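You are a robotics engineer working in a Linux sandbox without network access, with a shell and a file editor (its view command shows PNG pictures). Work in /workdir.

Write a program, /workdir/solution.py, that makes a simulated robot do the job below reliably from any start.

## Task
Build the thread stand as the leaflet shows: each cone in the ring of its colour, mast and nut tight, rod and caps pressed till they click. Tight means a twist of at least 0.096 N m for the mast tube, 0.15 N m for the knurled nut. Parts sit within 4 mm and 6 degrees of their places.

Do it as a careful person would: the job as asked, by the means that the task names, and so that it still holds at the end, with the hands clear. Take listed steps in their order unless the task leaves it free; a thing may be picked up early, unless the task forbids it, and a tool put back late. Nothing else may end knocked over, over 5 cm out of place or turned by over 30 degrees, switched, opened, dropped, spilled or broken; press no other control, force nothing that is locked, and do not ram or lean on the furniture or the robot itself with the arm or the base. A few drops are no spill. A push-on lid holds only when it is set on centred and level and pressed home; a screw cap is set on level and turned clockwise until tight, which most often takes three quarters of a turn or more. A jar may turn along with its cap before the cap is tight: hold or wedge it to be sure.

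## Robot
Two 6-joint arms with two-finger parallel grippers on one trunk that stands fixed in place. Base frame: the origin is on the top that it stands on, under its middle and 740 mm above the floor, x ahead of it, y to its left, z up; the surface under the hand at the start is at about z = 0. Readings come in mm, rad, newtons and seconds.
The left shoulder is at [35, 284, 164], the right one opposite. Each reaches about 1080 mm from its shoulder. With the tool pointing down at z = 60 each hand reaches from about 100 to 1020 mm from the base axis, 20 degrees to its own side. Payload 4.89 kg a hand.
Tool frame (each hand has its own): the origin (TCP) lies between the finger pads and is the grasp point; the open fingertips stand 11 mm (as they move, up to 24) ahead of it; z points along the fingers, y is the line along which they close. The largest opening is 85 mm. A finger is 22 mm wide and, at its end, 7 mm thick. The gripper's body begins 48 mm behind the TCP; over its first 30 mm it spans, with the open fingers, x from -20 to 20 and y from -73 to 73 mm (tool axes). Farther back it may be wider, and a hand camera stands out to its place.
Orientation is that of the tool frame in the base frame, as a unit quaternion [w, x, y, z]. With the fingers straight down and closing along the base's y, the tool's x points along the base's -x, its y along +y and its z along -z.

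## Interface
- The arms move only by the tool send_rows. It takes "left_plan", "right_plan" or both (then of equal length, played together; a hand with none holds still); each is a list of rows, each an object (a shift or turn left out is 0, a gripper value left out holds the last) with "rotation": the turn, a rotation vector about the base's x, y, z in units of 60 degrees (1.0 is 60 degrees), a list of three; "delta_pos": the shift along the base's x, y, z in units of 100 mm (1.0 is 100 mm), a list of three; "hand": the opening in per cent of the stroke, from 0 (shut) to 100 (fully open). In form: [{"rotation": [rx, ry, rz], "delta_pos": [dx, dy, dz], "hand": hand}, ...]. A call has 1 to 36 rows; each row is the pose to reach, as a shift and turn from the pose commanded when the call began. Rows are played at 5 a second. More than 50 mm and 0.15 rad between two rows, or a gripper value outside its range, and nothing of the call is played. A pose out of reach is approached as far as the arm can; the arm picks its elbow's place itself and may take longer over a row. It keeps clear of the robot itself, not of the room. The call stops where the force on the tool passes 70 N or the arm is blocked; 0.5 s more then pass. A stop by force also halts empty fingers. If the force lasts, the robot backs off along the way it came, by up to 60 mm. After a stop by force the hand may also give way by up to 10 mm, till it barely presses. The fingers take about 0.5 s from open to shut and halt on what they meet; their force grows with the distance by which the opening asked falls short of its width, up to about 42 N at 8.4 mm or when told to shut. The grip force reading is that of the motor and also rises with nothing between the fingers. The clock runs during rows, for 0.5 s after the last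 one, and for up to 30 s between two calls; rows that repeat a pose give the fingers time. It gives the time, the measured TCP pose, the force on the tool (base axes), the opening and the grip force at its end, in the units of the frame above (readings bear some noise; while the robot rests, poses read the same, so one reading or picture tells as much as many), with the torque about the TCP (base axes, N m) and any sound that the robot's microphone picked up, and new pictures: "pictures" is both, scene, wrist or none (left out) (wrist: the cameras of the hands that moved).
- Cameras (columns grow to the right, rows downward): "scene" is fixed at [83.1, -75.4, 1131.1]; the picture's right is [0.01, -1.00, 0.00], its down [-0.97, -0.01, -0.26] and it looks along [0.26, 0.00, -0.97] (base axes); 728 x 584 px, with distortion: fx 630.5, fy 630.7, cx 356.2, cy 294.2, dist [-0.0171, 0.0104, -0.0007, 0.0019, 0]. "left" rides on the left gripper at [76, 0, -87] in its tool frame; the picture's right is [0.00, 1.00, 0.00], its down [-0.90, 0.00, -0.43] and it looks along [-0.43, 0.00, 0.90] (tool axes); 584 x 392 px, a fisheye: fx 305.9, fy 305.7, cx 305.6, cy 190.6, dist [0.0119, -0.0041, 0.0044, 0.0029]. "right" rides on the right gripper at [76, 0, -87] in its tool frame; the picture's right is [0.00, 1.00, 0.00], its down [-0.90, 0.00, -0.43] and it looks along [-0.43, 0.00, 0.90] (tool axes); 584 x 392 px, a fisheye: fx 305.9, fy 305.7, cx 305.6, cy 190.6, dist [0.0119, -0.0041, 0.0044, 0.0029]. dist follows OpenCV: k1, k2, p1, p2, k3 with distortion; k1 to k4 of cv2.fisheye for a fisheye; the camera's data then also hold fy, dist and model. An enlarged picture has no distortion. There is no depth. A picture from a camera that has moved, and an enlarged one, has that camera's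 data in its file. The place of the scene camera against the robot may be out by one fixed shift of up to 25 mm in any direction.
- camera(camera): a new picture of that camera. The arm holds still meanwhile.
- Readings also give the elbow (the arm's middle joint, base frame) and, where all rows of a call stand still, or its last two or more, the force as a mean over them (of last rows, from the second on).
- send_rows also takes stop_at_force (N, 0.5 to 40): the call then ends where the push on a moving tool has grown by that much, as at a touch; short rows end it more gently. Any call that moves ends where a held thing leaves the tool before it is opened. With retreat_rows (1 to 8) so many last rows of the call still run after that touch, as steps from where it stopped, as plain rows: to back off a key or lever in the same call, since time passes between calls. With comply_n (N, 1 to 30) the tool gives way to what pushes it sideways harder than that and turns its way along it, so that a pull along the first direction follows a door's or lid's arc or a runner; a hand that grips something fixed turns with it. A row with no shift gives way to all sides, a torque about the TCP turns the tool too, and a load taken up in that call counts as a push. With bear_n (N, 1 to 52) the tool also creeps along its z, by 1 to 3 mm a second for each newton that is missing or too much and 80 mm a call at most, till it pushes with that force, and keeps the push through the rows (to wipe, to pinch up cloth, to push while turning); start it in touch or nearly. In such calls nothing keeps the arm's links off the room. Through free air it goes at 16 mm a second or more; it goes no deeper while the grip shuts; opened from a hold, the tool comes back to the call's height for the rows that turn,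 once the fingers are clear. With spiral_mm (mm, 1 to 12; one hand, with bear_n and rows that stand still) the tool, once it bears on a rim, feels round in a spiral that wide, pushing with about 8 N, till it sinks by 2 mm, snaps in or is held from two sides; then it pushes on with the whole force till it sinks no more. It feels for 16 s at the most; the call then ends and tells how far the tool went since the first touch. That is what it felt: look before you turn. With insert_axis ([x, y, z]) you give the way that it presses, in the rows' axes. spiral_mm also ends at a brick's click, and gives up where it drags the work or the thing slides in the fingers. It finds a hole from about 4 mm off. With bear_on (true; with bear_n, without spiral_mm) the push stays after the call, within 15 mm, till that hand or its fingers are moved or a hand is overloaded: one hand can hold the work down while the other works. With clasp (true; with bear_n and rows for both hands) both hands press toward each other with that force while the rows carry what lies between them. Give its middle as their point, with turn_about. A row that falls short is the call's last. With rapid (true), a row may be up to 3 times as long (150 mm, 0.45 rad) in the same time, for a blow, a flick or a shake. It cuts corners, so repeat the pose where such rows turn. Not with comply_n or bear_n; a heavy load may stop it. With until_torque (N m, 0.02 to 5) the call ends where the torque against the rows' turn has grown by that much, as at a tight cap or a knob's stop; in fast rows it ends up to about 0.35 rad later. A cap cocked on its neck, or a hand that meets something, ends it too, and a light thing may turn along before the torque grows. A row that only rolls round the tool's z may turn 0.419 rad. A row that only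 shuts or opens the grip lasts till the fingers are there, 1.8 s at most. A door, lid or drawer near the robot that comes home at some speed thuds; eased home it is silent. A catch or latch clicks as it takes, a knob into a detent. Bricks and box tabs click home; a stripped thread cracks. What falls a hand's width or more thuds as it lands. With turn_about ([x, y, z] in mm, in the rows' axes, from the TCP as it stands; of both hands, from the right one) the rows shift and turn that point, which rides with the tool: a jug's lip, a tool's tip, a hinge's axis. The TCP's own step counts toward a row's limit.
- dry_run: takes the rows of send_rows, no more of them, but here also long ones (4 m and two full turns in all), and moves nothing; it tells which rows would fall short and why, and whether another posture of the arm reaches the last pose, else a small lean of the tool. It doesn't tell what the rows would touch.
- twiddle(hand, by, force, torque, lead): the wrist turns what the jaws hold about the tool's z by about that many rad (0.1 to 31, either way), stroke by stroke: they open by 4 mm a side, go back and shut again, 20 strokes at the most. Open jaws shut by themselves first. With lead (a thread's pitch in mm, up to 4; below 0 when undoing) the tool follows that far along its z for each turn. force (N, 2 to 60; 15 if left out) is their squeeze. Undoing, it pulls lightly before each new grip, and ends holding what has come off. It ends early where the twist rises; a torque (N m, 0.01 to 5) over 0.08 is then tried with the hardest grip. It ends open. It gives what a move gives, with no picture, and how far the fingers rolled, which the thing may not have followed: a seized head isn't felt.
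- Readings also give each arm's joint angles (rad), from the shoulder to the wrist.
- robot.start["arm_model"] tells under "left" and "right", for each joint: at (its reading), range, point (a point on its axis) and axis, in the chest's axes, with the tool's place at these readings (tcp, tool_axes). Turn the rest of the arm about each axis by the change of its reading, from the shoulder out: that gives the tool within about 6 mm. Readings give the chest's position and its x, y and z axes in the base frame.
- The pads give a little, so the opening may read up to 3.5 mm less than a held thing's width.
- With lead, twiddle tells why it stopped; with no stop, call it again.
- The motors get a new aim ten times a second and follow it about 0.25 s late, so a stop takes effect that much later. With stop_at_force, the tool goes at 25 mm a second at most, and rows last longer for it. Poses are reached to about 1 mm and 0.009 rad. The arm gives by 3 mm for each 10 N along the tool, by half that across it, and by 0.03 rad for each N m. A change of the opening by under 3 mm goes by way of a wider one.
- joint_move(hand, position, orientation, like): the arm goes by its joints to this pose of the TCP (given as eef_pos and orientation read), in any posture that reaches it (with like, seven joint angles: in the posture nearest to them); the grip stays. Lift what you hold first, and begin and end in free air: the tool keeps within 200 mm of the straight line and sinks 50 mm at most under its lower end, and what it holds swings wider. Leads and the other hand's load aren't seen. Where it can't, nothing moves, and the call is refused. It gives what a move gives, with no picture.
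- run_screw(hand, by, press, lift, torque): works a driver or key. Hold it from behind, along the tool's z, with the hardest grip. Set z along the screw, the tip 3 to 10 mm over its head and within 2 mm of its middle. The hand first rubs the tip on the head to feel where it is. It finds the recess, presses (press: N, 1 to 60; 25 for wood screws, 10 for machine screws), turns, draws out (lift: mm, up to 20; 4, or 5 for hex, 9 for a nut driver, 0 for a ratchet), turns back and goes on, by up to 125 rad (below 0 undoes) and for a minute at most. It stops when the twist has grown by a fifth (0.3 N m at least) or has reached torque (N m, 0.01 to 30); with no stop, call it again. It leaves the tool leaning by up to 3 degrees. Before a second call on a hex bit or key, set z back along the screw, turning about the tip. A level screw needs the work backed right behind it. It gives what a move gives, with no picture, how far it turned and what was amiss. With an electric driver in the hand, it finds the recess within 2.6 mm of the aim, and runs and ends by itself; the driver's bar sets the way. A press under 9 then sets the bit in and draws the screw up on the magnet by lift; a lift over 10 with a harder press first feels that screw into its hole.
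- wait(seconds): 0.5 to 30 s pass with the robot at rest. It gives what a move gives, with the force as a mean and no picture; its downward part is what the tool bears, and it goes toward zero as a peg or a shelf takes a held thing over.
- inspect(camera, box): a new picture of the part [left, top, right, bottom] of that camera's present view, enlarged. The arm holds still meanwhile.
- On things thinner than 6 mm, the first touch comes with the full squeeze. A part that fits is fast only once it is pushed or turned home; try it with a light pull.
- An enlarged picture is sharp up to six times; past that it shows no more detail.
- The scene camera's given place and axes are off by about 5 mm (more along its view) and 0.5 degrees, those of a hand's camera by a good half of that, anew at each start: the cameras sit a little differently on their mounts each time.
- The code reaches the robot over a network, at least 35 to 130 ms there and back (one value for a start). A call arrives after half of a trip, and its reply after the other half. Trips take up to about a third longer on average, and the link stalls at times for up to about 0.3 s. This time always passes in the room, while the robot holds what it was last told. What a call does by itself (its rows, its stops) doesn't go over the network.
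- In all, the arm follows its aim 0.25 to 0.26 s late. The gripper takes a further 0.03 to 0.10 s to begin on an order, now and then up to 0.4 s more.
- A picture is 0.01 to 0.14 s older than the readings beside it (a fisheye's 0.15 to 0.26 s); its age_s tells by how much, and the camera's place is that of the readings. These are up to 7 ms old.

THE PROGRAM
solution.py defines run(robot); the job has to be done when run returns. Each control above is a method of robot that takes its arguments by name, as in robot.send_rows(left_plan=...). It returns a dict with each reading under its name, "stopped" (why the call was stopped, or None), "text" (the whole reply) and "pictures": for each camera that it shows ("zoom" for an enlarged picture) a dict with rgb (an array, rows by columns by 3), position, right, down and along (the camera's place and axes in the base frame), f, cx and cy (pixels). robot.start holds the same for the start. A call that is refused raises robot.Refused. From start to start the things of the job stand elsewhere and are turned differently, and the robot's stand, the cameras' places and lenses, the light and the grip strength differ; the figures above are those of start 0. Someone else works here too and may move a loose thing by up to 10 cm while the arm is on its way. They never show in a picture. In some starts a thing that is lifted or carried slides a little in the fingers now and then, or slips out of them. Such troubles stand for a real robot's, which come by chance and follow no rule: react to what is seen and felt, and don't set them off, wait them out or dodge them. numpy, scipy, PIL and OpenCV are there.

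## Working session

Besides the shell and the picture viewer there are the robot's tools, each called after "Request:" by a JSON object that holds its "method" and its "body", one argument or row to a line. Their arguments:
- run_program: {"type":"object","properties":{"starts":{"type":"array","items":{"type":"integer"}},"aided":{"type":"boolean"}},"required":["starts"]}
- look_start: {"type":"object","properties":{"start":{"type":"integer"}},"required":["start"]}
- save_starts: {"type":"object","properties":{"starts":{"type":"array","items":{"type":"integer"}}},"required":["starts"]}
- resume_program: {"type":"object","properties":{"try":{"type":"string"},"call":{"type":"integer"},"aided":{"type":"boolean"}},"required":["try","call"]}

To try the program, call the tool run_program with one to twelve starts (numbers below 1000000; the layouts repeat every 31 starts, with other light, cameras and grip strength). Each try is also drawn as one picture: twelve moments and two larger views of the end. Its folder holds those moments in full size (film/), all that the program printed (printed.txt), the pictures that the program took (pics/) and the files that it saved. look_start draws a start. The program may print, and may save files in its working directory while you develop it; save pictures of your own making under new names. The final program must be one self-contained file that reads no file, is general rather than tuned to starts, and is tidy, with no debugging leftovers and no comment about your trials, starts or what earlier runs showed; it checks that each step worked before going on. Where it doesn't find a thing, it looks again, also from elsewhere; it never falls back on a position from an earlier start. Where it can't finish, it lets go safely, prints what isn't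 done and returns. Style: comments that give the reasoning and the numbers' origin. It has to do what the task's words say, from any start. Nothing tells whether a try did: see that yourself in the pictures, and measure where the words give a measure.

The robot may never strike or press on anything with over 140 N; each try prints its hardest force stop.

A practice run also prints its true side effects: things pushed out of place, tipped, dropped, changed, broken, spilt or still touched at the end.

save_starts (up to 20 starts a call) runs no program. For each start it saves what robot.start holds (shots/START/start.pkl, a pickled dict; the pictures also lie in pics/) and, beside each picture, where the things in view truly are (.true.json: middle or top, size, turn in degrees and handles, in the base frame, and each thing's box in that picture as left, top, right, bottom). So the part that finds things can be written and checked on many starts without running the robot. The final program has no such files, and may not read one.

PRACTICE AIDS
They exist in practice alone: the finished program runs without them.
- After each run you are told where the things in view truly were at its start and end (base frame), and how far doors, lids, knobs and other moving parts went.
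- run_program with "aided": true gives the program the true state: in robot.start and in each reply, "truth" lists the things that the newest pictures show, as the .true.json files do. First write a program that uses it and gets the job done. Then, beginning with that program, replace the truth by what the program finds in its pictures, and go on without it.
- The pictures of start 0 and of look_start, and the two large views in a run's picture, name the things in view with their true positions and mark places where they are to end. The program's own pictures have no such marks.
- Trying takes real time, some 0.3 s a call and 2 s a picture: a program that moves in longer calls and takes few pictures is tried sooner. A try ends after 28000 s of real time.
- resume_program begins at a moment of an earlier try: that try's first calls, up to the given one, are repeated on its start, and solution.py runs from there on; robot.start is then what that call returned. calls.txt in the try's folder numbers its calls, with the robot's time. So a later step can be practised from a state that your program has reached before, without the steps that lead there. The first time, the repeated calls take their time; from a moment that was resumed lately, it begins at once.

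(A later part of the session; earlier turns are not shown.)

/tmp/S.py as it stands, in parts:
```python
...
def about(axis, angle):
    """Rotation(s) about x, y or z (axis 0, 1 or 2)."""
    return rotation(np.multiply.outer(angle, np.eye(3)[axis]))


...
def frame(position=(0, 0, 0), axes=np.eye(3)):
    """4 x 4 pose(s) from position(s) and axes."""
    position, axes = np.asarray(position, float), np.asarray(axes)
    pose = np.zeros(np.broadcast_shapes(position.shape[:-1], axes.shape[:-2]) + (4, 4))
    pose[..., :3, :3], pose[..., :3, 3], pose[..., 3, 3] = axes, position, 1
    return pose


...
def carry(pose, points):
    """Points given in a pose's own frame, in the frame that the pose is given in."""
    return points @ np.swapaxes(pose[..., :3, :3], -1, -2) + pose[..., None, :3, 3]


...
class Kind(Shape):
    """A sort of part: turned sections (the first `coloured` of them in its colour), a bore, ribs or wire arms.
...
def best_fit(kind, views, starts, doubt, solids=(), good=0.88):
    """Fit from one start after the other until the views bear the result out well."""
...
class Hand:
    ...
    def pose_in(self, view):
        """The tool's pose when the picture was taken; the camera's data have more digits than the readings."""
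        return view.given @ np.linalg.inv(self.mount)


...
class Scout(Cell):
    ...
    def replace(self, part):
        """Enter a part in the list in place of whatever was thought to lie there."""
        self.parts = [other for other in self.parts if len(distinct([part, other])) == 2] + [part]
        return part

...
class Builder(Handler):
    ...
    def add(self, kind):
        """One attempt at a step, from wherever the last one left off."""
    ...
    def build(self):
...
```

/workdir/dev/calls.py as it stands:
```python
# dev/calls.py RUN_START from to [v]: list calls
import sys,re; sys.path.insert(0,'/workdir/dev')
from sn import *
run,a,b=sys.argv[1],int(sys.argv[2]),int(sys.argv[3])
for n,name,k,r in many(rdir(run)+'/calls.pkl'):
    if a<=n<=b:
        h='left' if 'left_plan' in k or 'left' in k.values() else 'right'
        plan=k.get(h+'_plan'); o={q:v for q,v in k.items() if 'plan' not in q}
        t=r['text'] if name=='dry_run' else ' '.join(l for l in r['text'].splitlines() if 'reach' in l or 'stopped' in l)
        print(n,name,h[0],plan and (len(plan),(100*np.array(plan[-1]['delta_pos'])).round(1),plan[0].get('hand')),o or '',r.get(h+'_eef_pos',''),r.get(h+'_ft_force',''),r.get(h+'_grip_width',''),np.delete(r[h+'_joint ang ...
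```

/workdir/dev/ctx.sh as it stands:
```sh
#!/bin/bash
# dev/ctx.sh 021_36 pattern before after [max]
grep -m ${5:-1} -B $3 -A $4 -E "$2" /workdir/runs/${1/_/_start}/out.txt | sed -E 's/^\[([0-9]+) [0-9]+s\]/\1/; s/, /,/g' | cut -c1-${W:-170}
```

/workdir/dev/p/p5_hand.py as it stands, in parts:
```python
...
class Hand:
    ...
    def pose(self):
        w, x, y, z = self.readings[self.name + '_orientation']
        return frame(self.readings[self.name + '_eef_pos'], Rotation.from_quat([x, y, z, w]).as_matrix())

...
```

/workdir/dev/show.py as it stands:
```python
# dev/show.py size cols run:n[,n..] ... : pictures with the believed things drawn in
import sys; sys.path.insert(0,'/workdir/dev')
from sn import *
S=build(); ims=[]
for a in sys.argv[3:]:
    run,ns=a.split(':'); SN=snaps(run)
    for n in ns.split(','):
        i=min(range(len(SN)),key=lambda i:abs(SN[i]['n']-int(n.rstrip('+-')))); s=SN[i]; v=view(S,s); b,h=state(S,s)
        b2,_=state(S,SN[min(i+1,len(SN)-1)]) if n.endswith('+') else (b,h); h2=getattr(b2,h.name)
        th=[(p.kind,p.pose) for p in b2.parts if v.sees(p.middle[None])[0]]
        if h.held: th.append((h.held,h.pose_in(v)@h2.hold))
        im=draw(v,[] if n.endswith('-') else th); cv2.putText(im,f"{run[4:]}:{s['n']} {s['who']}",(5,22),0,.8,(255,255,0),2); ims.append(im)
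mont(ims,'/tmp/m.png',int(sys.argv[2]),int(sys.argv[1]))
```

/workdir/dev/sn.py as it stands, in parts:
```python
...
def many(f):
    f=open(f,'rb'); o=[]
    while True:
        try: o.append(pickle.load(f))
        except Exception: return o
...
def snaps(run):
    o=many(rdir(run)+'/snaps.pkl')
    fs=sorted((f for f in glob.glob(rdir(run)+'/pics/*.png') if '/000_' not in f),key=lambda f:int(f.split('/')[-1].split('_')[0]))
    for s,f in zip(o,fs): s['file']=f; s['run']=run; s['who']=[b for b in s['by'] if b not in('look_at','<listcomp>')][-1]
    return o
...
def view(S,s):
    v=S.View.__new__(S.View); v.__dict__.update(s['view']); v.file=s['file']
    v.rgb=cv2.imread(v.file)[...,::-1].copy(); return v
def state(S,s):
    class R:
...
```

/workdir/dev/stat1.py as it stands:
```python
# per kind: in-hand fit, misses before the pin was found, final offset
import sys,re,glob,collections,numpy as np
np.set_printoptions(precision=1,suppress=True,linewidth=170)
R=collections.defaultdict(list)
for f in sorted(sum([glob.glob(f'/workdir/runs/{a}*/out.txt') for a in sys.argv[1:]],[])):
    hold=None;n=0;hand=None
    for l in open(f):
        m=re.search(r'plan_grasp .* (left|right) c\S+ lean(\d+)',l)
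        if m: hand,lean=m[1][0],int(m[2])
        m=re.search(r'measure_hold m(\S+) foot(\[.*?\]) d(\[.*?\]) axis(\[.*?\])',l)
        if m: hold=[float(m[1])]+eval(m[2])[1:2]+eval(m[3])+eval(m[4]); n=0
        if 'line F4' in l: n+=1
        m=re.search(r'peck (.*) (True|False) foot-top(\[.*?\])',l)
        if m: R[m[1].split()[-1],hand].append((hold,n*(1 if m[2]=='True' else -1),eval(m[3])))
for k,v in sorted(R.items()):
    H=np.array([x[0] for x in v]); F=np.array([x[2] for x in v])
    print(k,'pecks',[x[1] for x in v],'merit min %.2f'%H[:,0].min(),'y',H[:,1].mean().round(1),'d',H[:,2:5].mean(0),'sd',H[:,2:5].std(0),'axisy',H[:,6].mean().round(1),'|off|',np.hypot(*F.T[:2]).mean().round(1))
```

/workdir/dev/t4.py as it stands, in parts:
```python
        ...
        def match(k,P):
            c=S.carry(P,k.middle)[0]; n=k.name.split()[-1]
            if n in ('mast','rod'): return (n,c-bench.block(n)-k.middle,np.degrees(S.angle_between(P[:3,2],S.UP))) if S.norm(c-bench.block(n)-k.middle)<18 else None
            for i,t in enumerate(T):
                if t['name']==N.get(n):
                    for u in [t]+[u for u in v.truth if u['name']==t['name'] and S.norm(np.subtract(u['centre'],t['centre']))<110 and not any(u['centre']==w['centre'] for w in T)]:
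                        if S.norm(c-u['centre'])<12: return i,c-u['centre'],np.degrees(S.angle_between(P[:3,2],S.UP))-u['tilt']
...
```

```bash
cd /workdir && W=150 dev/ctx.sh 021_62 "not on its pin" 9 1; grep -c take_in runs/021_start62/out.txt; for s in 35 38 39 41 43 45 49 58; do echo -n "$s: "; grep -E "inspect_seat .*cone" runs/021_start$s/out.txt | sed -E 's/.*seat ([a-z]+) cone.* (m[0-9.]+) d\[.*, (.*)\].*/\1 \2 \3/' | tr '\n' ';'; grep -E "inspect_seat (guide|nut)" runs/021_start$s/out.txt | sed -E 's/.*seat ([a-z]+).* (m[0-9.]+) d\[.*, (.*)\] yaw(.*)/\1 \2 \3 y\4/' | tr '\n' ';'; echo; done
```

```text
461 close_on teal cone w44.5 off[-0.2,-0.3,1.1] F[-0.5,0.1,-0.1] 
468 measure_hold m0.83 foot[-1.9,0.1,84.0] d[-1.9,0.1,1.1] axis[0.4,-0.0] 
469 fit_base 1v s0.99 d[-0.0,0.2,-0.2] 
469 measure_pin place 3 d[0.0,0.0,0.0] 
474 line F4 free short[1.0,2.5,-2.0] F[-0.8,-0.3,-0.9] foot z128.4 w44.5 
474 peck teal cone True foot-top[1.0,2.5,-14.0] 
475 line F5 touch short[0.3,2.5,7.1] F[0.6,-0.6,0.8] foot z29.6 w44.5 
482 fit_base 1v s0.99 d[0.0,0.1,0.4] 
482 inspect_seat None m0.49 
setback: the teal cone is not on its pin
487 take_in guide[135,-164,12] t0 m0.93; cap[221,-51,9] t0 m0.88; cap[495,-202,10] t16 m0.86 
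171
35: red m0.73 0.8;teal m0.74 0.1;purple m0.70 -0.1;yellow m0.80 -1.3;guide m0.85 -0.9 y-0.8 ;nut m0.92 1.1 y-0.4 ;guide m0.87 -0.5 y2.0 ;
38: yellow m0.76 0.3;teal m0.77 0.6;purple m0.68 0.5;red m0.78 0.2;guide m0.84 0.0 y-0.7 ;nut m0.88 1.9 y-0.4 ;guide m0.82 1.0 y1.1 ;
39: teal m0.71 -0.5;purple m0.68 1.6;yellow m0.61 1.7;red m0.62 -0.9;guide m0.85 1.4 y0.1 ;nut m0.94 2.9 y0.1 ;guide m0.72 1.4 y2.1 (cpu 9);
41: red m0.77 -0.3;teal m0.74 0.7;purple m0.71 -0.4;yellow m0.79 -0.2;guide m0.85 2.1 y-0.4 ;nut m0.82 1.8 y-0.3 ;nut m0.80 -1.7 y-0.2 ;
43: purple m0.64 2.9;red m0.76 -1.3;teal m0.79 -0.1;yellow m0.82 -1.0;guide m0.86 -0.4 y0.4 ;nut m0.94 1.5 y-0.2 ;guide m0.73 -0.7 y2.5 (cpu 9);
45: teal m0.78 -0.9;purple m0.80 0.8;yellow m0.83 -0.1;red m0.81 -0.0;guide m0.86 -1.3 y-0.1 ;nut m0.93 0.9 y0.6 ;guide m0.78 0.2 y2.6 ;
49: yellow m0.75 0.8;teal m0.75 0.6;purple m0.77 -0.2;red m0.77 -0.6;guide m0.83 1.4 y-0.1 ;nut m0.93 0.7 y1.5 ;guide m0.84 0.1 y1.3 ;
58: teal m0.71 -0.0;purple m0.78 1.9;red m0.70 2.1;yellow m0.71 0.1;guide m0.90 -0.7 y0.9 ;nut m0.94 2.3 y-0.3 ;guide m0.85 1.7 y2.9 ;
```

```bash
cd /workdir && export OMP_NUM_THREADS=1 OPENBLAS_NUM_THREADS=1 && awk -F'[[ ]' '$2>=963 || /^setback/' runs/021_start41/out.txt | grep -E "HEARD|twiddle|screw|peck|inspect_seat|setback|close_on|F5 " | sed -E 's/^\[([0-9]+) [0-9]+s\]/\1/; s/, /,/g' | cut -c1-110 | tail -n +4 | head -44; python3 dev/show.py 400 4 021_41:983-,987-,1002-,1006-,1017-,1019-,1049-,1033-
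```

```text
967 peck guide True foot-top[-0.0,0.3,-12.1] 
968 line F5 touch short[0.1,0.6,6.6] F[-0.3,-0.1,0.9] foot z238.2 w26.0 
975 inspect_seat guide[429,-158,248] t1 m0.85 m0.85 d[0.5,-0.3,2.1] yaw-0.4 
989 close_on nut w26.0 off[0.6,-0.6,-0.1] F[-0.1,-0.2,1.3] 
993 HEARD thud Fz -0.1 0.7
setback: the nut slipped out of the fingers
1010 close_on nut w27.4 off[1.0,0.8,0.1] F[0.2,0.3,0.0] 
1029 peck nut True foot-top[-0.2,0.6,-9.6] 
1030 line F5 free short[-0.4,0.4,-0.6] F[0.7,0.4,-0.4] foot z252.7 w27.4 
setback: the nut went down beside its pin
1036 line F5 touch short[-0.9,0.3,0.3] F[1.0,0.2,-0.1] foot z-0.7 w27.4 
1053 close_on nut w25.9 off[-0.9,-0.6,0.0] F[-0.5,-0.1,0.5] 
1080 peck nut True foot-top[-0.1,-0.8,-5.4] 
1081 line F5 touch short[0.4,-0.3,3.5] F[-0.7,-0.1,0.7] foot z257.0 w25.9 
1081 screw False 
1087 inspect_seat nut[428,-157,262] t1 m0.82 m0.82 d[0.3,0.2,1.8] yaw-0.3 
1091 close_on nut w27.0 off[0.1,0.2,0.4] F[-1.0,-0.2,1.4] 
1092 line F5 free short[0.1,0.2,1.8] F[-0.3,-0.4,3.1] foot z255.5 w27.0 
setback: the nut went down beside its pin
1118 peck nut True foot-top[-0.2,-0.4,-5.6] 
1119 line F5 free short[0.4,0.3,1.9] F[-1.3,0.2,1.2] foot z255.3 w26.8 
setback: the nut went down beside its pin
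1126 line F5 touch short[-0.1,0.1,3.3] F[0.0,1.2,0.6] foot z2.3 w25.9 
1140 close_on nut w27.6 off[-0.6,0.4,-0.4] F[-0.5,0.0,1.0] 
1163 peck nut True foot-top[-0.2,0.4,-7.9] 
1164 line F5 free short[0.4,0.6,0.7] F[-0.1,0.0,3.6] foot z254.1 w26.9 
setback: the nut went down beside its pin
1186 peck nut True foot-top[-1.1,0.5,-7.7] 
1187 line F5 free short[-1.4,-0.1,0.9] F[-0.4,0.1,3.0] foot z254.4 w25.9 
setback: the nut went down beside its pin
1194 line F5 free short[0.0,-0.1,1.0] F[-0.2,-0.1,0.5] foot z12.0 w25.9 
1211 close_on nut w25.9 off[0.4,-0.9,-0.3] F[0.3,0.1,0.3] 
1249 peck nut False foot-top[-0.1,1.5,6.0] 
1277 peck nut True foot-top[-1.5,-0.1,-6.0] 
1278 line F5 touch short[-0.0,0.0,2.8] F[0.2,0.7,0.3] foot z255.9 w25.9 
1278 screw False 
1284 inspect_seat nut[428,-157,258] t1 m0.80 m0.80 d[0.0,-0.2,-1.7] yaw-0.2 
1288 close_on nut w27.0 off[0.2,-0.4,0.2] F[0.6,0.6,0.9] 
1289 line F5 free short[0.0,-0.4,0.3] F[0.5,0.6,-0.7] foot z253.4 w27.0 
setback: the nut went down beside its pin
1304 peck nut True foot-top[0.1,0.2,-10.4] 
1305 line F5 free short[0.1,0.1,0.5] F[-0.8,-0.8,-0.6] foot z253.7 w27.0 
setback: the nut went down beside its pin
1311 line F5 free short[-0.3,-0.0,-0.1] F[-0.4,1.0,0.0] foot z-1.1 w27.0 
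```

View /tmp/m.png

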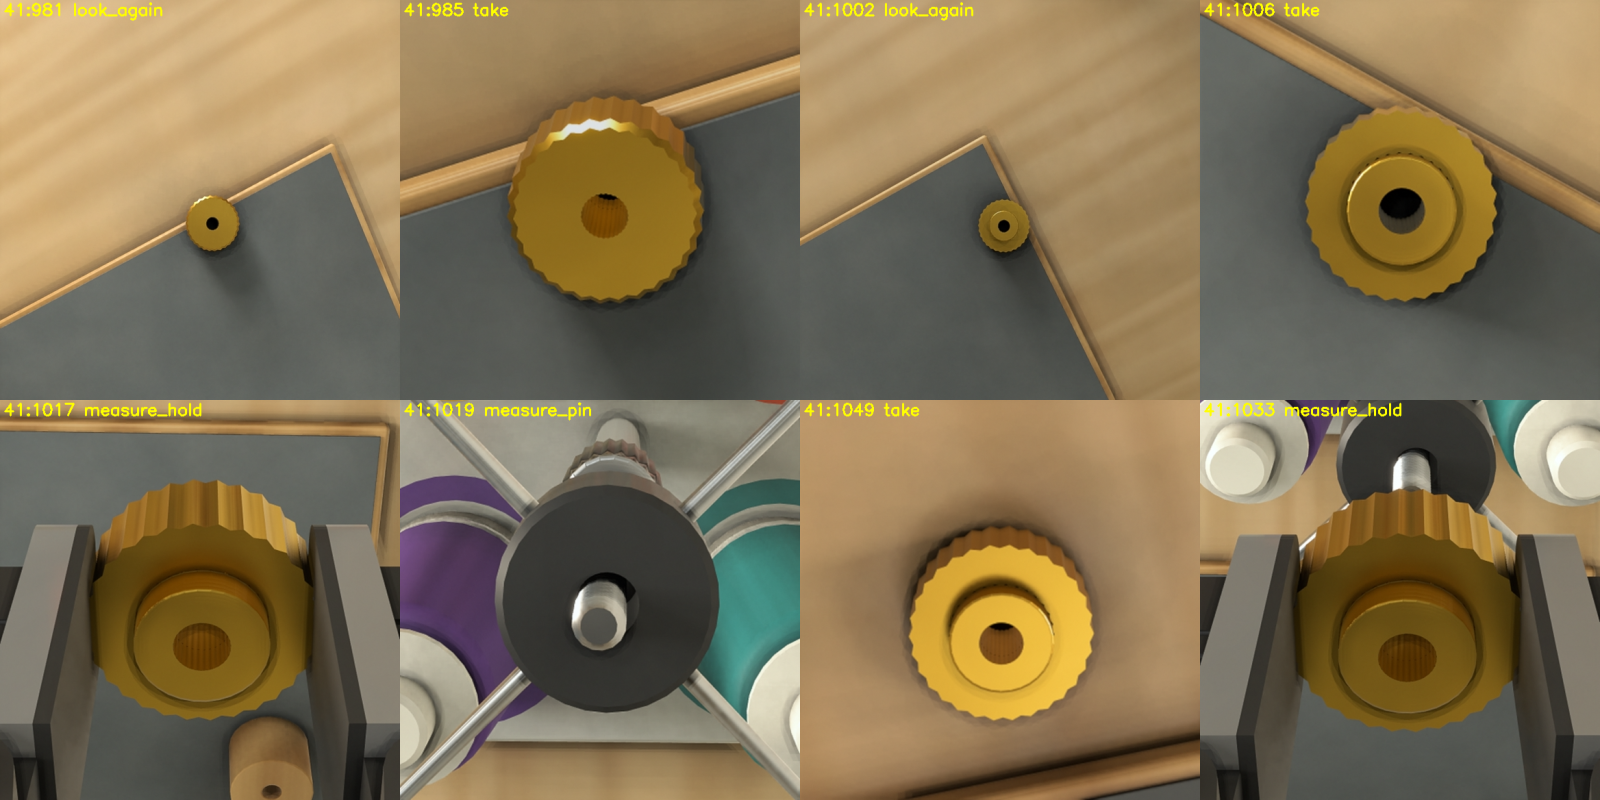

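```bash
cd /workdir && export OMP_NUM_THREADS=1 OPENBLAS_NUM_THREADS=1
cat > /tmp/n1.py <<'E'
import sys; sys.path.insert(0,'/workdir/dev')
from sn import *
S=build(); SN={s['n']:s for s in snaps('021_41')}
sets=[]
for ns,after in (((1045,1049),None),((1002,1006),None)):
    V=[view(S,SN[n]) for n in ns]; b,h=state(S,SN[ns[1]]); p=[p for p in b.parts if p.kind is S.NUT][0]; sets.append((V,p.pose))
v=view(S,SN[1033]); b,h=state(S,SN[1033]); sets.append(([v],h.pose_in(v)@h.hold))
for H,hb,rb in [(H,hb,rb) for H in (13,14,15,16) for hb in (3,4,5) for rb in (7.5,8)]:
    K=S.Kind('nut','yellow',[[(13.9,hb),(13.9,H-.8),(13.1,H)],[(rb-.3,0),(rb,.3),(rb,hb)]],3.3,[1.57]); o=[]
    for V,pose in sets:
        st=[pose@S.frame((0,0,z),S.about(0,np.pi)) for z in (H-2,H,H+2)]
        f=S.best_fit(K,V,st,(3,3,3,.05,.05,.1),good=2); o.append((f.merit,S.carry(f.pose,K.points)[:,2].min()))
    o=np.array(o)
    if o[:,0].mean()>.84: print(H,hb,rb,o[:,0],o[:2,1])
# tilt of things in truth after slips
for run in ('021_38','021_49','021_59'):
    T=set()
    for s in snaps(run):
        for t in s['truth'] or []:
            if t.get('tilt',0)>60: T.add((t['name'],tuple(np.round(t['centre'],-1)),round(t['tilt'],-1)))
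    print(run,[(a,[int(x) for x in b],c) for a,b,c in T][:8])
E
python3 /tmp/n1.py; W=130 dev/ctx.sh 021_38 "pad slipped" 0 8
```

```text
13 3 8 [0.87 0.97 0.8 ] [ 3.26 11.95]
13 4 8 [0.81 0.97 0.89] [ 3.4  12.08]
13 5 8 [0.8  0.96 0.76] [ 4.51 12.37]
14 3 8 [0.93 0.96 0.88] [ 2.28 10.72]
14 4 8 [0.86 0.97 0.88] [ 2.64 11.16]
14 5 8 [0.8  0.96 0.92] [ 3.14 11.54]
15 3 8 [0.96 0.97 0.89] [1.49 9.96]
15 4 8 [0.92 0.97 0.94] [ 1.89 10.15]
15 5 8 [0.84 0.97 0.9 ] [ 2.23 10.61]
16 3 8 [0.96 0.97 0.87] [0.74 9.04]
16 4 7.5 [0.89 0.8  0.86] [1.16 8.15]
16 4 8 [0.95 0.97 0.97] [1.14 9.19]
16 5 7.5 [0.84 0.82 0.88] [1.53 8.29]
16 5 8 [0.89 0.97 0.89] [1.45 9.75]
021_38 []
021_49 [('thread cone', [450, 0, 400], 80), ('thread cone', [570, 400, 20], 90), ('thread cone', [370, 40, 410], 90), ('thread cone', [380, 40, 410], 90), ('cone holder', [320, -380, 30], 100), ('thread cone', [380, 50, 410], 90)]
021_59 []
setback: the pad slipped out of the fingers
188 take_in nut[205,120,15] t2 m0.91; holder[219,-171,30] t0 m0.88; guide[399,-250,13] t1 m0.86; cap[124,-115,9] t1 m0.86; holder[
188 search missing [] (cpu 6)
188 plan_grasp pad left c52 lean29 open75 direct=True 
194 take_in pad[153,270,8] t8 m0.85; pad[31,283,6] t1 m0.72 
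194 plan_grasp pad left c32 lean29 open75 direct=True 
198 pin_down pad[152,270,11] t9 m0.94 d[-0.1,0.1,2.1] 
198 plan_grasp pad left c22 lean24 open75 direct=True 
203 line F8 free short[-0.1,-0.2,0.2] F[0.6,-0.1,0.8] 
```

```bash
cd /workdir && export OMP_NUM_THREADS=1 OPENBLAS_NUM_THREADS=1 && sed -i "s/h='left' if 'left_plan' in k or 'left' in k.values() else 'right'/h='left' if 'left_plan' in k or 'left' in k.values() else 'right' if name!='wait' or 'h' not in dir() else h/" dev/calls.py && python3 dev/calls.py 021_62 461 476 v | cut -c1-170; python3 dev/stat1.py 021 2>&1 | tail -30 | cut -c1-200
```

```text
461 send_rows r (1, array([0., 0., 0.]), 0.0)  [424.5, 210.6, 93.5] [-0.5, 0.1, -0.1] 44.5 [ 0.86  0.66  1.34  2.    1.58 -1.13] 
462 send_rows r (3, array([ 0.,  0., 45.]), None)  [423.4, 210.9, 136.6] [0.0, 0.5, -1.0] 44.5 [ 0.86  0.62  1.29  1.9   1.58 -1.13] 
463 dry_run r (10, array([ -10. , -283.8,  132.1]), None)      every row is in reach
464 dry_run r (13, array([ -10. , -283.8,  132.1]), None)      every row is in reach
465 send_rows r (13, array([ -10. , -283.8,  132.1]), None)  [414.7, -75.5, 270.5] [0.3, -1.1, -0.7] 44.5 [ 0.5  -0.02  1.78  1.76  1.57 -1.09] 
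466 wait r None {'seconds': 0.5} [414.8, -75.3, 270.0] [-0.5, -0.5, -1.2] 44.5 [ 0.5  -0.02  1.78  1.77  1.57 -1.08] 
467 wait r None {'seconds': 0.5} [414.7, -75.3, 270.0] [0.6, -0.7, -0.3] 44.5 [ 0.5  -0.02  1.78  1.77  1.57 -1.08] 
468 inspect r None {'camera': 'right', 'box': [216, 116, 398, 352]}     
469 inspect r None {'camera': 'right', 'box': [261, 38, 429, 199]}     
470 send_rows r (2, array([  0.7, -45. ,   0. ]), None)  [413.3, -119.1, 270.5] [0.5, -0.3, -1.1] 44.5 [ 0.42 -0.09  1.85  1.76  1.58 -1.16] 
471 send_rows r (2, array([  0. ,   0. , -37.3]), None)  [413.5, -121.0, 233.0] [-0.4, -0.4, -0.1] 44.5 [ 0.41 -0.07  1.94  1.86  1.58 -1.17] 
472 wait r None {'seconds': 0.5} [413.5, -120.9, 233.4] [-0.4, -0.3, -1.2] 44.5 [ 0.41 -0.07  1.94  1.86  1.58 -1.17] 
473 wait r None {'seconds': 0.5} [413.5, -120.9, 233.4] [0.0, 0.2, -1.4] 44.5 [ 0.41 -0.07  1.94  1.86  1.58 -1.17] 
474 send_rows r (7, array([  1.9,   2.1, -19. ]), None) {'stop_at_force': 4} [416.4, -116.3, 212.4] [-0.8, -0.3, -0.9] 44.5 [ 0.42 -0.04  1.96  1.92  1.58 -1.16] 
475 send_rows r (27, array([   0.,    0., -108.]), None) {'stop_at_force': 5} [415.7, -116.3, 113.6] [0.6, -0.6, 0.8] 44.5 [ 0.42  0.08  2.13  2.2   1.58 -1.16] stopped i
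476 send_rows r (1, array([0., 0., 0.]), 66.47058823529412)  [415.8, -116.3, 113.5] [-0.1, 0.5, -0.8] 56.6 [ 0.42  0.08  2.13  2.2   1.58 -1.16] 
('cap', 'l') pecks [2, 1, 1, 1] merit min 0.93 y 0.0 d [-0.3  0.1  0.4] sd [0.3 0.3 0.5] axisy 0.1 |off| 0.7
('cap', 'r') pecks [-4, 7, 1, 2, 1, 1, 1, -4, 1, 1, 1, 2, 1, 1, 1, 1, -4, 2, 1, 1, 1, 1, 1, 2, 1, 1, 1, 1, 1, 1, 1] merit min 0.87 y -0.4 d [-0.2 -0.3 -0.3] sd [0.7 1.  1.1] axisy 0.2 |off| 0.8
('cone', 'l') pecks [1, 1, 1, 1, 1, 1, 1, 1, 1, 1, 1, 1, 1, 1, 1, 1, 1, 1, 1, 1, 1, 1, 1, 1, 1, 1] merit min 0.83 y -0.1 d [ 0.2 -0.1  0.1] sd [0.4 0.4 0.5] axisy 0.0 |off| 0.6
('cone', 'r') pecks [1, 1, 1, 1, 1, 1, 1] merit min 0.72 y -0.6 d [-0.7 -0.6 -0.1] sd [1.  1.  0.9] axisy -0.0 |off| 0.9
('guide', 'r') pecks [1, 1, 1, 1, 1, 1, 1, 1, 1] merit min 0.82 y -0.4 d [ 0.1 -0.3 -1.1] sd [0.7 0.8 1.7] axisy -0.2 |off| 0.5
('holder', 'l') pecks [1, 1, 1, 1, 1] merit min 0.90 y -0.3 d [ 0.2 -0.3 -0.2] sd [0.6 0.4 0.5] axisy 0.4 |off| 0.5
('holder', 'r') pecks [1, 1, 1, 2, 1, 1, -4, 2, 1, 1, 1, 1, 1, 1, 2, 1, -4, 4, 3, 1, 1, 1, 1, 1, 1, 1, 2, 1, 1, 1, 1, -4, 3, 1, 1, 1, 1, 2, 4, 1] merit min 0.87 y -0.3 d [-0.3 -0.3  0.2] sd [0.6 0.8 0
('mast', 'r') pecks [4, 4, -5, 2, 2, -5, 6, 2, -5, -11, 2, 3, -5, -11, -17, 4, 4, -5, 2, 2] merit min 0.81 y -0.2 d [ 1.1 -0.2  0.3] sd [1.8 0.7 2.3] axisy -0.1 |off| 1.6
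('nut', 'l') pecks [2, 2, 2, 2, -5, 5, 2, 2, 2, 2] merit min 0.81 y -0.3 d [-0.4 -0.2  0.7] sd [0.3 0.4 0.4] axisy 0.0 |off| 0.7
('nut', 'r') pecks [3, 3, 2, 3, 4] merit min 0.82 y -0.5 d [ 0.3  0.2 -0.4] sd [0.3 0.4 0.4] axisy -0.2 |off| 0.8
('pad', 'l') pecks [1, 1, 2, 2, 1, 1, 1, 1, 1, 1, 1, 1, 1, 1, 1, 1, 1, 3, 1, 1, 1, 1, 1, 1, 1, 1, 1, -4, 1, 1, 1, 1, 1, 1, 1, 1, 1, 1, 1, 1, 3] merit min 0.75 y -0.1 d [ 0.1 -0.1 -0.4] sd [0.5 0.4 0.6
('pad', 'r') pecks [1, 1, 3, 1, -4, -10, 6, 1] merit min 0.82 y -0.5 d [ 0.2 -0.2 -0.3] sd [0.7 0.8 0.6] axisy 0.6 |off| 1.2
('rod', 'r') pecks [1, -4, -10, 8, -4, 4, 1, 4, -4, 2, 1, 1] merit min 0.81 y -0.5 d [ 0.8 -0.2  0.1] sd [1.3 0.8 0.3] axisy 0.1 |off| 0.9
```

```bash
cd /workdir && export OMP_NUM_THREADS=1 OPENBLAS_NUM_THREADS=1 && cat > dev/pecks.py <<'E'
# dev/pecks.py RUN kind [starts]: where the foot touched (in tool x,y from the believed pin), by the log and the calls
import sys,re; sys.path.insert(0,'/workdir/dev')
from sn import *
S=build()
for d in sorted(glob.glob(f'/workdir/runs/{sys.argv[1]}_*')):
    if sys.argv[3:] and d.split('start')[1] not in sys.argv[3:]: continue
    C={n:(name,k,r) for n,name,k,r in many(d+'/calls.pkl')}; T=[]; mh=''
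    for l in open(d+'/out.txt'):
        m=re.match(r'\[(\d+) \d+s\] (\w+) (.*)',l)
        if not m: continue
        n,f,t=int(m.group(1)),m.group(2),m.group(3)
        if f=='measure_hold': T=[]; mh=t.replace(', ',',')
        if f=='line' and t.startswith('F4'): T.append(n)
        if f=='peck' and sys.argv[2] in t:
            h='left' if 'left_plan' in C[T[-1]][1] else 'right'; nn=max(q for q in C if q<=n and C[q][0]=='send_rows')
            off=np.array(eval(t[t.index('['):])); tool=np.array(C[nn][2][h+'_eef_pos'])-off
            w,x,y,z=C[nn][2][h+'_orientation']; R=S.Rotation.from_quat([x,y,z,w]).as_matrix(); o=[]
            for q in T:
                e=np.array(C[q][2][h+'_eef_pos'])-tool; o.append(f'{e@R[:,0]:.1f},{e@R[:,1]:.1f},{e[2]:.1f}')
            if len(T)>(2 if sys.argv[2] in('mast','nut') else 1) or sys.argv[2]=='mast': print(d[-2:],n,h[0],t.split(' foot')[0],mh,'|',' '.join(o[:5]+o[5:][-1:]))
E
python3 dev/pecks.py 021 mast | cut -c1-200;  python3 dev/pecks.py 021 rod | cut -c1-200
```

```text
35 150 r mast True m0.87 foot[1.5,-0.9,149.5] d[1.6,-0.9,-0.6] axis[-0.4,-0.3]  | -0.2,4.6,-1.2 0.1,0.4,-1.0 0.1,-0.3,-1.2 -2.1,-0.2,-10.0
36 203 r mast True m0.85 foot[5.5,0.5,146.6] d[5.3,0.5,-4.5] axis[-0.9,0.1]  | -0.9,4.3,2.7 -0.1,0.7,2.5 -0.1,-0.4,2.1 2.1,1.0,-6.2
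38 140 r mast False m0.84 foot[2.2,-0.0,150.3] d[1.9,-0.0,0.5] axis[-1.3,-0.1]  | -0.2,4.3,0.1 -0.4,-0.7,0.1 -1.0,0.3,0.1 0.3,0.2,-0.1 1.2,-1.2,0.0
38 156 r mast True m0.81 foot[2.4,0.2,150.8] d[0.1,0.2,0.5] axis[-1.6,-0.3]  | -0.4,4.5,-1.0 -0.5,-1.1,-9.7
39 318 r mast True m0.93 foot[0.5,-2.1,151.8] d[-0.1,-2.1,1.6] axis[-0.3,0.3]  | -0.6,4.7,-1.8 -1.1,-0.9,-10.4
41 138 r mast False m0.84 foot[2.6,-1.0,149.2] d[2.6,-1.0,-0.2] axis[-1.2,-0.2]  | 0.3,4.0,-4.6 0.8,0.6,-4.9 -0.1,-0.1,-4.8 0.9,-0.8,-4.7 -0.6,1.1,-4.8
41 171 r mast True m0.88 foot[3.8,-1.2,148.2] d[1.1,-0.2,-1.0] axis[-1.4,-0.1]  | 0.4,4.6,-3.7 1.1,0.1,-3.6 -0.5,-0.1,-3.8 0.4,0.7,-3.7 0.5,-1.2,-3.7 -2.5,0.1,-12.0
43 193 r mast True m0.88 foot[-2.5,1.1,152.7] d[-0.9,1.1,2.2] axis[-0.2,0.1]  | -0.9,4.5,-0.9 -0.6,0.2,-9.8
45 136 r mast False m0.91 foot[0.4,-0.1,150.5] d[1.0,-0.1,0.9] axis[-0.5,-0.4]  | -0.3,5.0,-1.0 -0.0,0.6,-1.0 0.5,-0.4,-0.9 -1.3,-0.2,-1.2 0.7,0.8,-1.0
45 189 r mast False m0.89 foot[3.5,-0.7,151.3] d[3.1,-0.5,0.8] axis[-2.2,-0.1]  | -0.6,4.3,-2.3 -0.7,0.1,-2.0 0.5,-0.5,-2.1 0.4,0.9,-2.1 -0.4,-1.6,-2.1 -1.7,-1.0,-2.3
45 204 r mast True m0.89 foot[8.3,-0.9,151.2] d[4.8,-0.3,-0.0] axis[-4.5,-0.1]  | -0.7,4.6,-2.9 -0.8,-0.8,-11.2
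49 201 r mast True m0.88 foot[1.0,0.0,150.1] d[2.1,0.0,0.2] axis[-0.7,0.0]  | -0.4,3.7,-2.1 -0.4,-0.5,-2.0 -1.4,0.8,-10.8
55 139 r mast False m0.85 foot[-1.2,0.4,151.9] d[-1.0,0.4,1.4] axis[-0.4,-0.4]  | 1.2,4.0,-2.3 1.2,0.0,-2.2 0.5,0.0,-2.2 0.2,-0.1,-2.3 -1.4,0.5,-2.2
55 192 r mast False m0.83 foot[-1.3,0.3,152.6] d[-0.1,-0.1,0.7] axis[-0.5,-0.3]  | 0.5,4.8,-2.9 -0.4,0.2,-2.8 0.6,0.2,-2.9 0.1,-0.7,-2.7 0.3,0.9,-2.9 1.4,1.2,-2.9
55 269 r mast False m0.86 foot[-1.0,0.3,152.9] d[0.3,-0.0,0.3] axis[-0.8,-0.4]  | 1.1,3.1,-3.6 -0.1,0.2,-3.5 0.2,0.4,-3.6 0.4,-0.6,-3.7 -0.8,-0.1,-3.6 1.3,0.2,-3.9
55 293 r mast True m0.89 foot[1.1,0.1,147.5] d[2.1,-0.1,-5.4] axis[0.3,-0.2]  | 0.2,4.5,1.6 0.3,-0.7,1.7 0.3,-0.9,1.5 -0.0,0.6,-7.3
58 138 r mast True m0.86 foot[-1.3,0.6,150.2] d[-0.2,0.6,0.8] axis[-0.9,0.5]  | 1.1,4.3,-1.9 -0.0,-0.3,-2.1 0.2,0.8,-2.1 -1.3,0.5,-10.6
59 289 r mast False m0.81 foot[0.2,-0.8,151.7] d[-0.5,-0.8,1.8] axis[-0.4,0.0]  | -0.6,4.7,-1.0 -0.1,0.6,4.5 0.6,-0.2,4.5 -0.9,-1.0,-4.1 -1.0,-0.7,-3.9
59 305 r mast True m0.89 foot[1.0,-1.0,157.8] d[0.8,-0.2,6.1] axis[-1.0,0.1]  | -0.9,4.2,-1.2 -0.8,-0.5,-9.9
62 120 r mast True m0.87 foot[-1.4,0.5,149.6] d[-1.7,0.5,0.2] axis[-0.1,-0.2]  | 0.1,4.7,-2.4 -2.1,-0.1,-10.8
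38 870 r rod False m0.82 foot[0.7,-0.9,123.8] d[1.1,-0.9,0.3] axis[-0.4,0.5]  | -0.2,0.3,-0.2 -0.7,-0.4,-0.1 0.3,-0.1,-0.3 -0.1,1.3,-0.1
38 920 r rod False m0.85 foot[1.4,-0.9,124.3] d[0.8,0.1,0.5] axis[-1.1,0.5]  | 0.2,0.0,-1.0 -0.5,-0.1,-1.0 -0.0,1.7,-0.9 -0.3,-1.1,-1.1 1.3,-0.5,-1.1 -1.6,-1.5,-1.2
38 962 r rod True m0.91 foot[4.9,-0.6,124.0] d[3.4,0.3,-0.3] axis[-2.9,0.0]  | -0.1,0.0,-0.6 0.8,-0.4,-0.6 -0.5,1.4,-0.8 -1.1,-0.6,-1.1 0.9,1.2,-0.6 -1.0,0.8,-12.0
39 1048 r rod False m0.91 foot[1.5,-1.0,123.2] d[2.3,-1.0,-0.1] axis[-1.3,-0.1]  | 0.8,0.8,-1.7 -0.2,0.8,-1.8 0.1,0.1,-1.8 -0.4,-0.2,-1.8
39 1074 r rod True m0.85 foot[1.8,-1.1,123.0] d[0.3,-0.1,-0.2] axis[-1.4,-0.1]  | -0.2,0.2,-1.8 0.5,-0.7,-1.6 0.2,0.5,-1.7 -0.7,-0.4,-11.0
43 881 r rod True m0.96 foot[0.2,1.0,121.5] d[-0.3,1.0,-0.4] axis[0.2,0.1]  | -0.5,-0.6,-1.1 -0.3,-0.6,-1.2 0.5,-0.0,-1.1 -0.6,0.5,-12.0
45 860 r rod False m0.86 foot[-0.9,-0.8,123.3] d[-0.9,-0.8,-0.2] axis[0.2,0.0]  | 0.7,-0.1,-1.0 -0.3,-0.2,-1.1 -0.5,1.5,-1.0 -0.3,-0.9,-1.0
45 876 r rod True m0.84 foot[-0.7,-0.7,123.1] d[0.3,0.1,-0.2] axis[0.2,-0.0]  | 0.1,0.0,-1.1 -0.9,-0.6,-11.8
```

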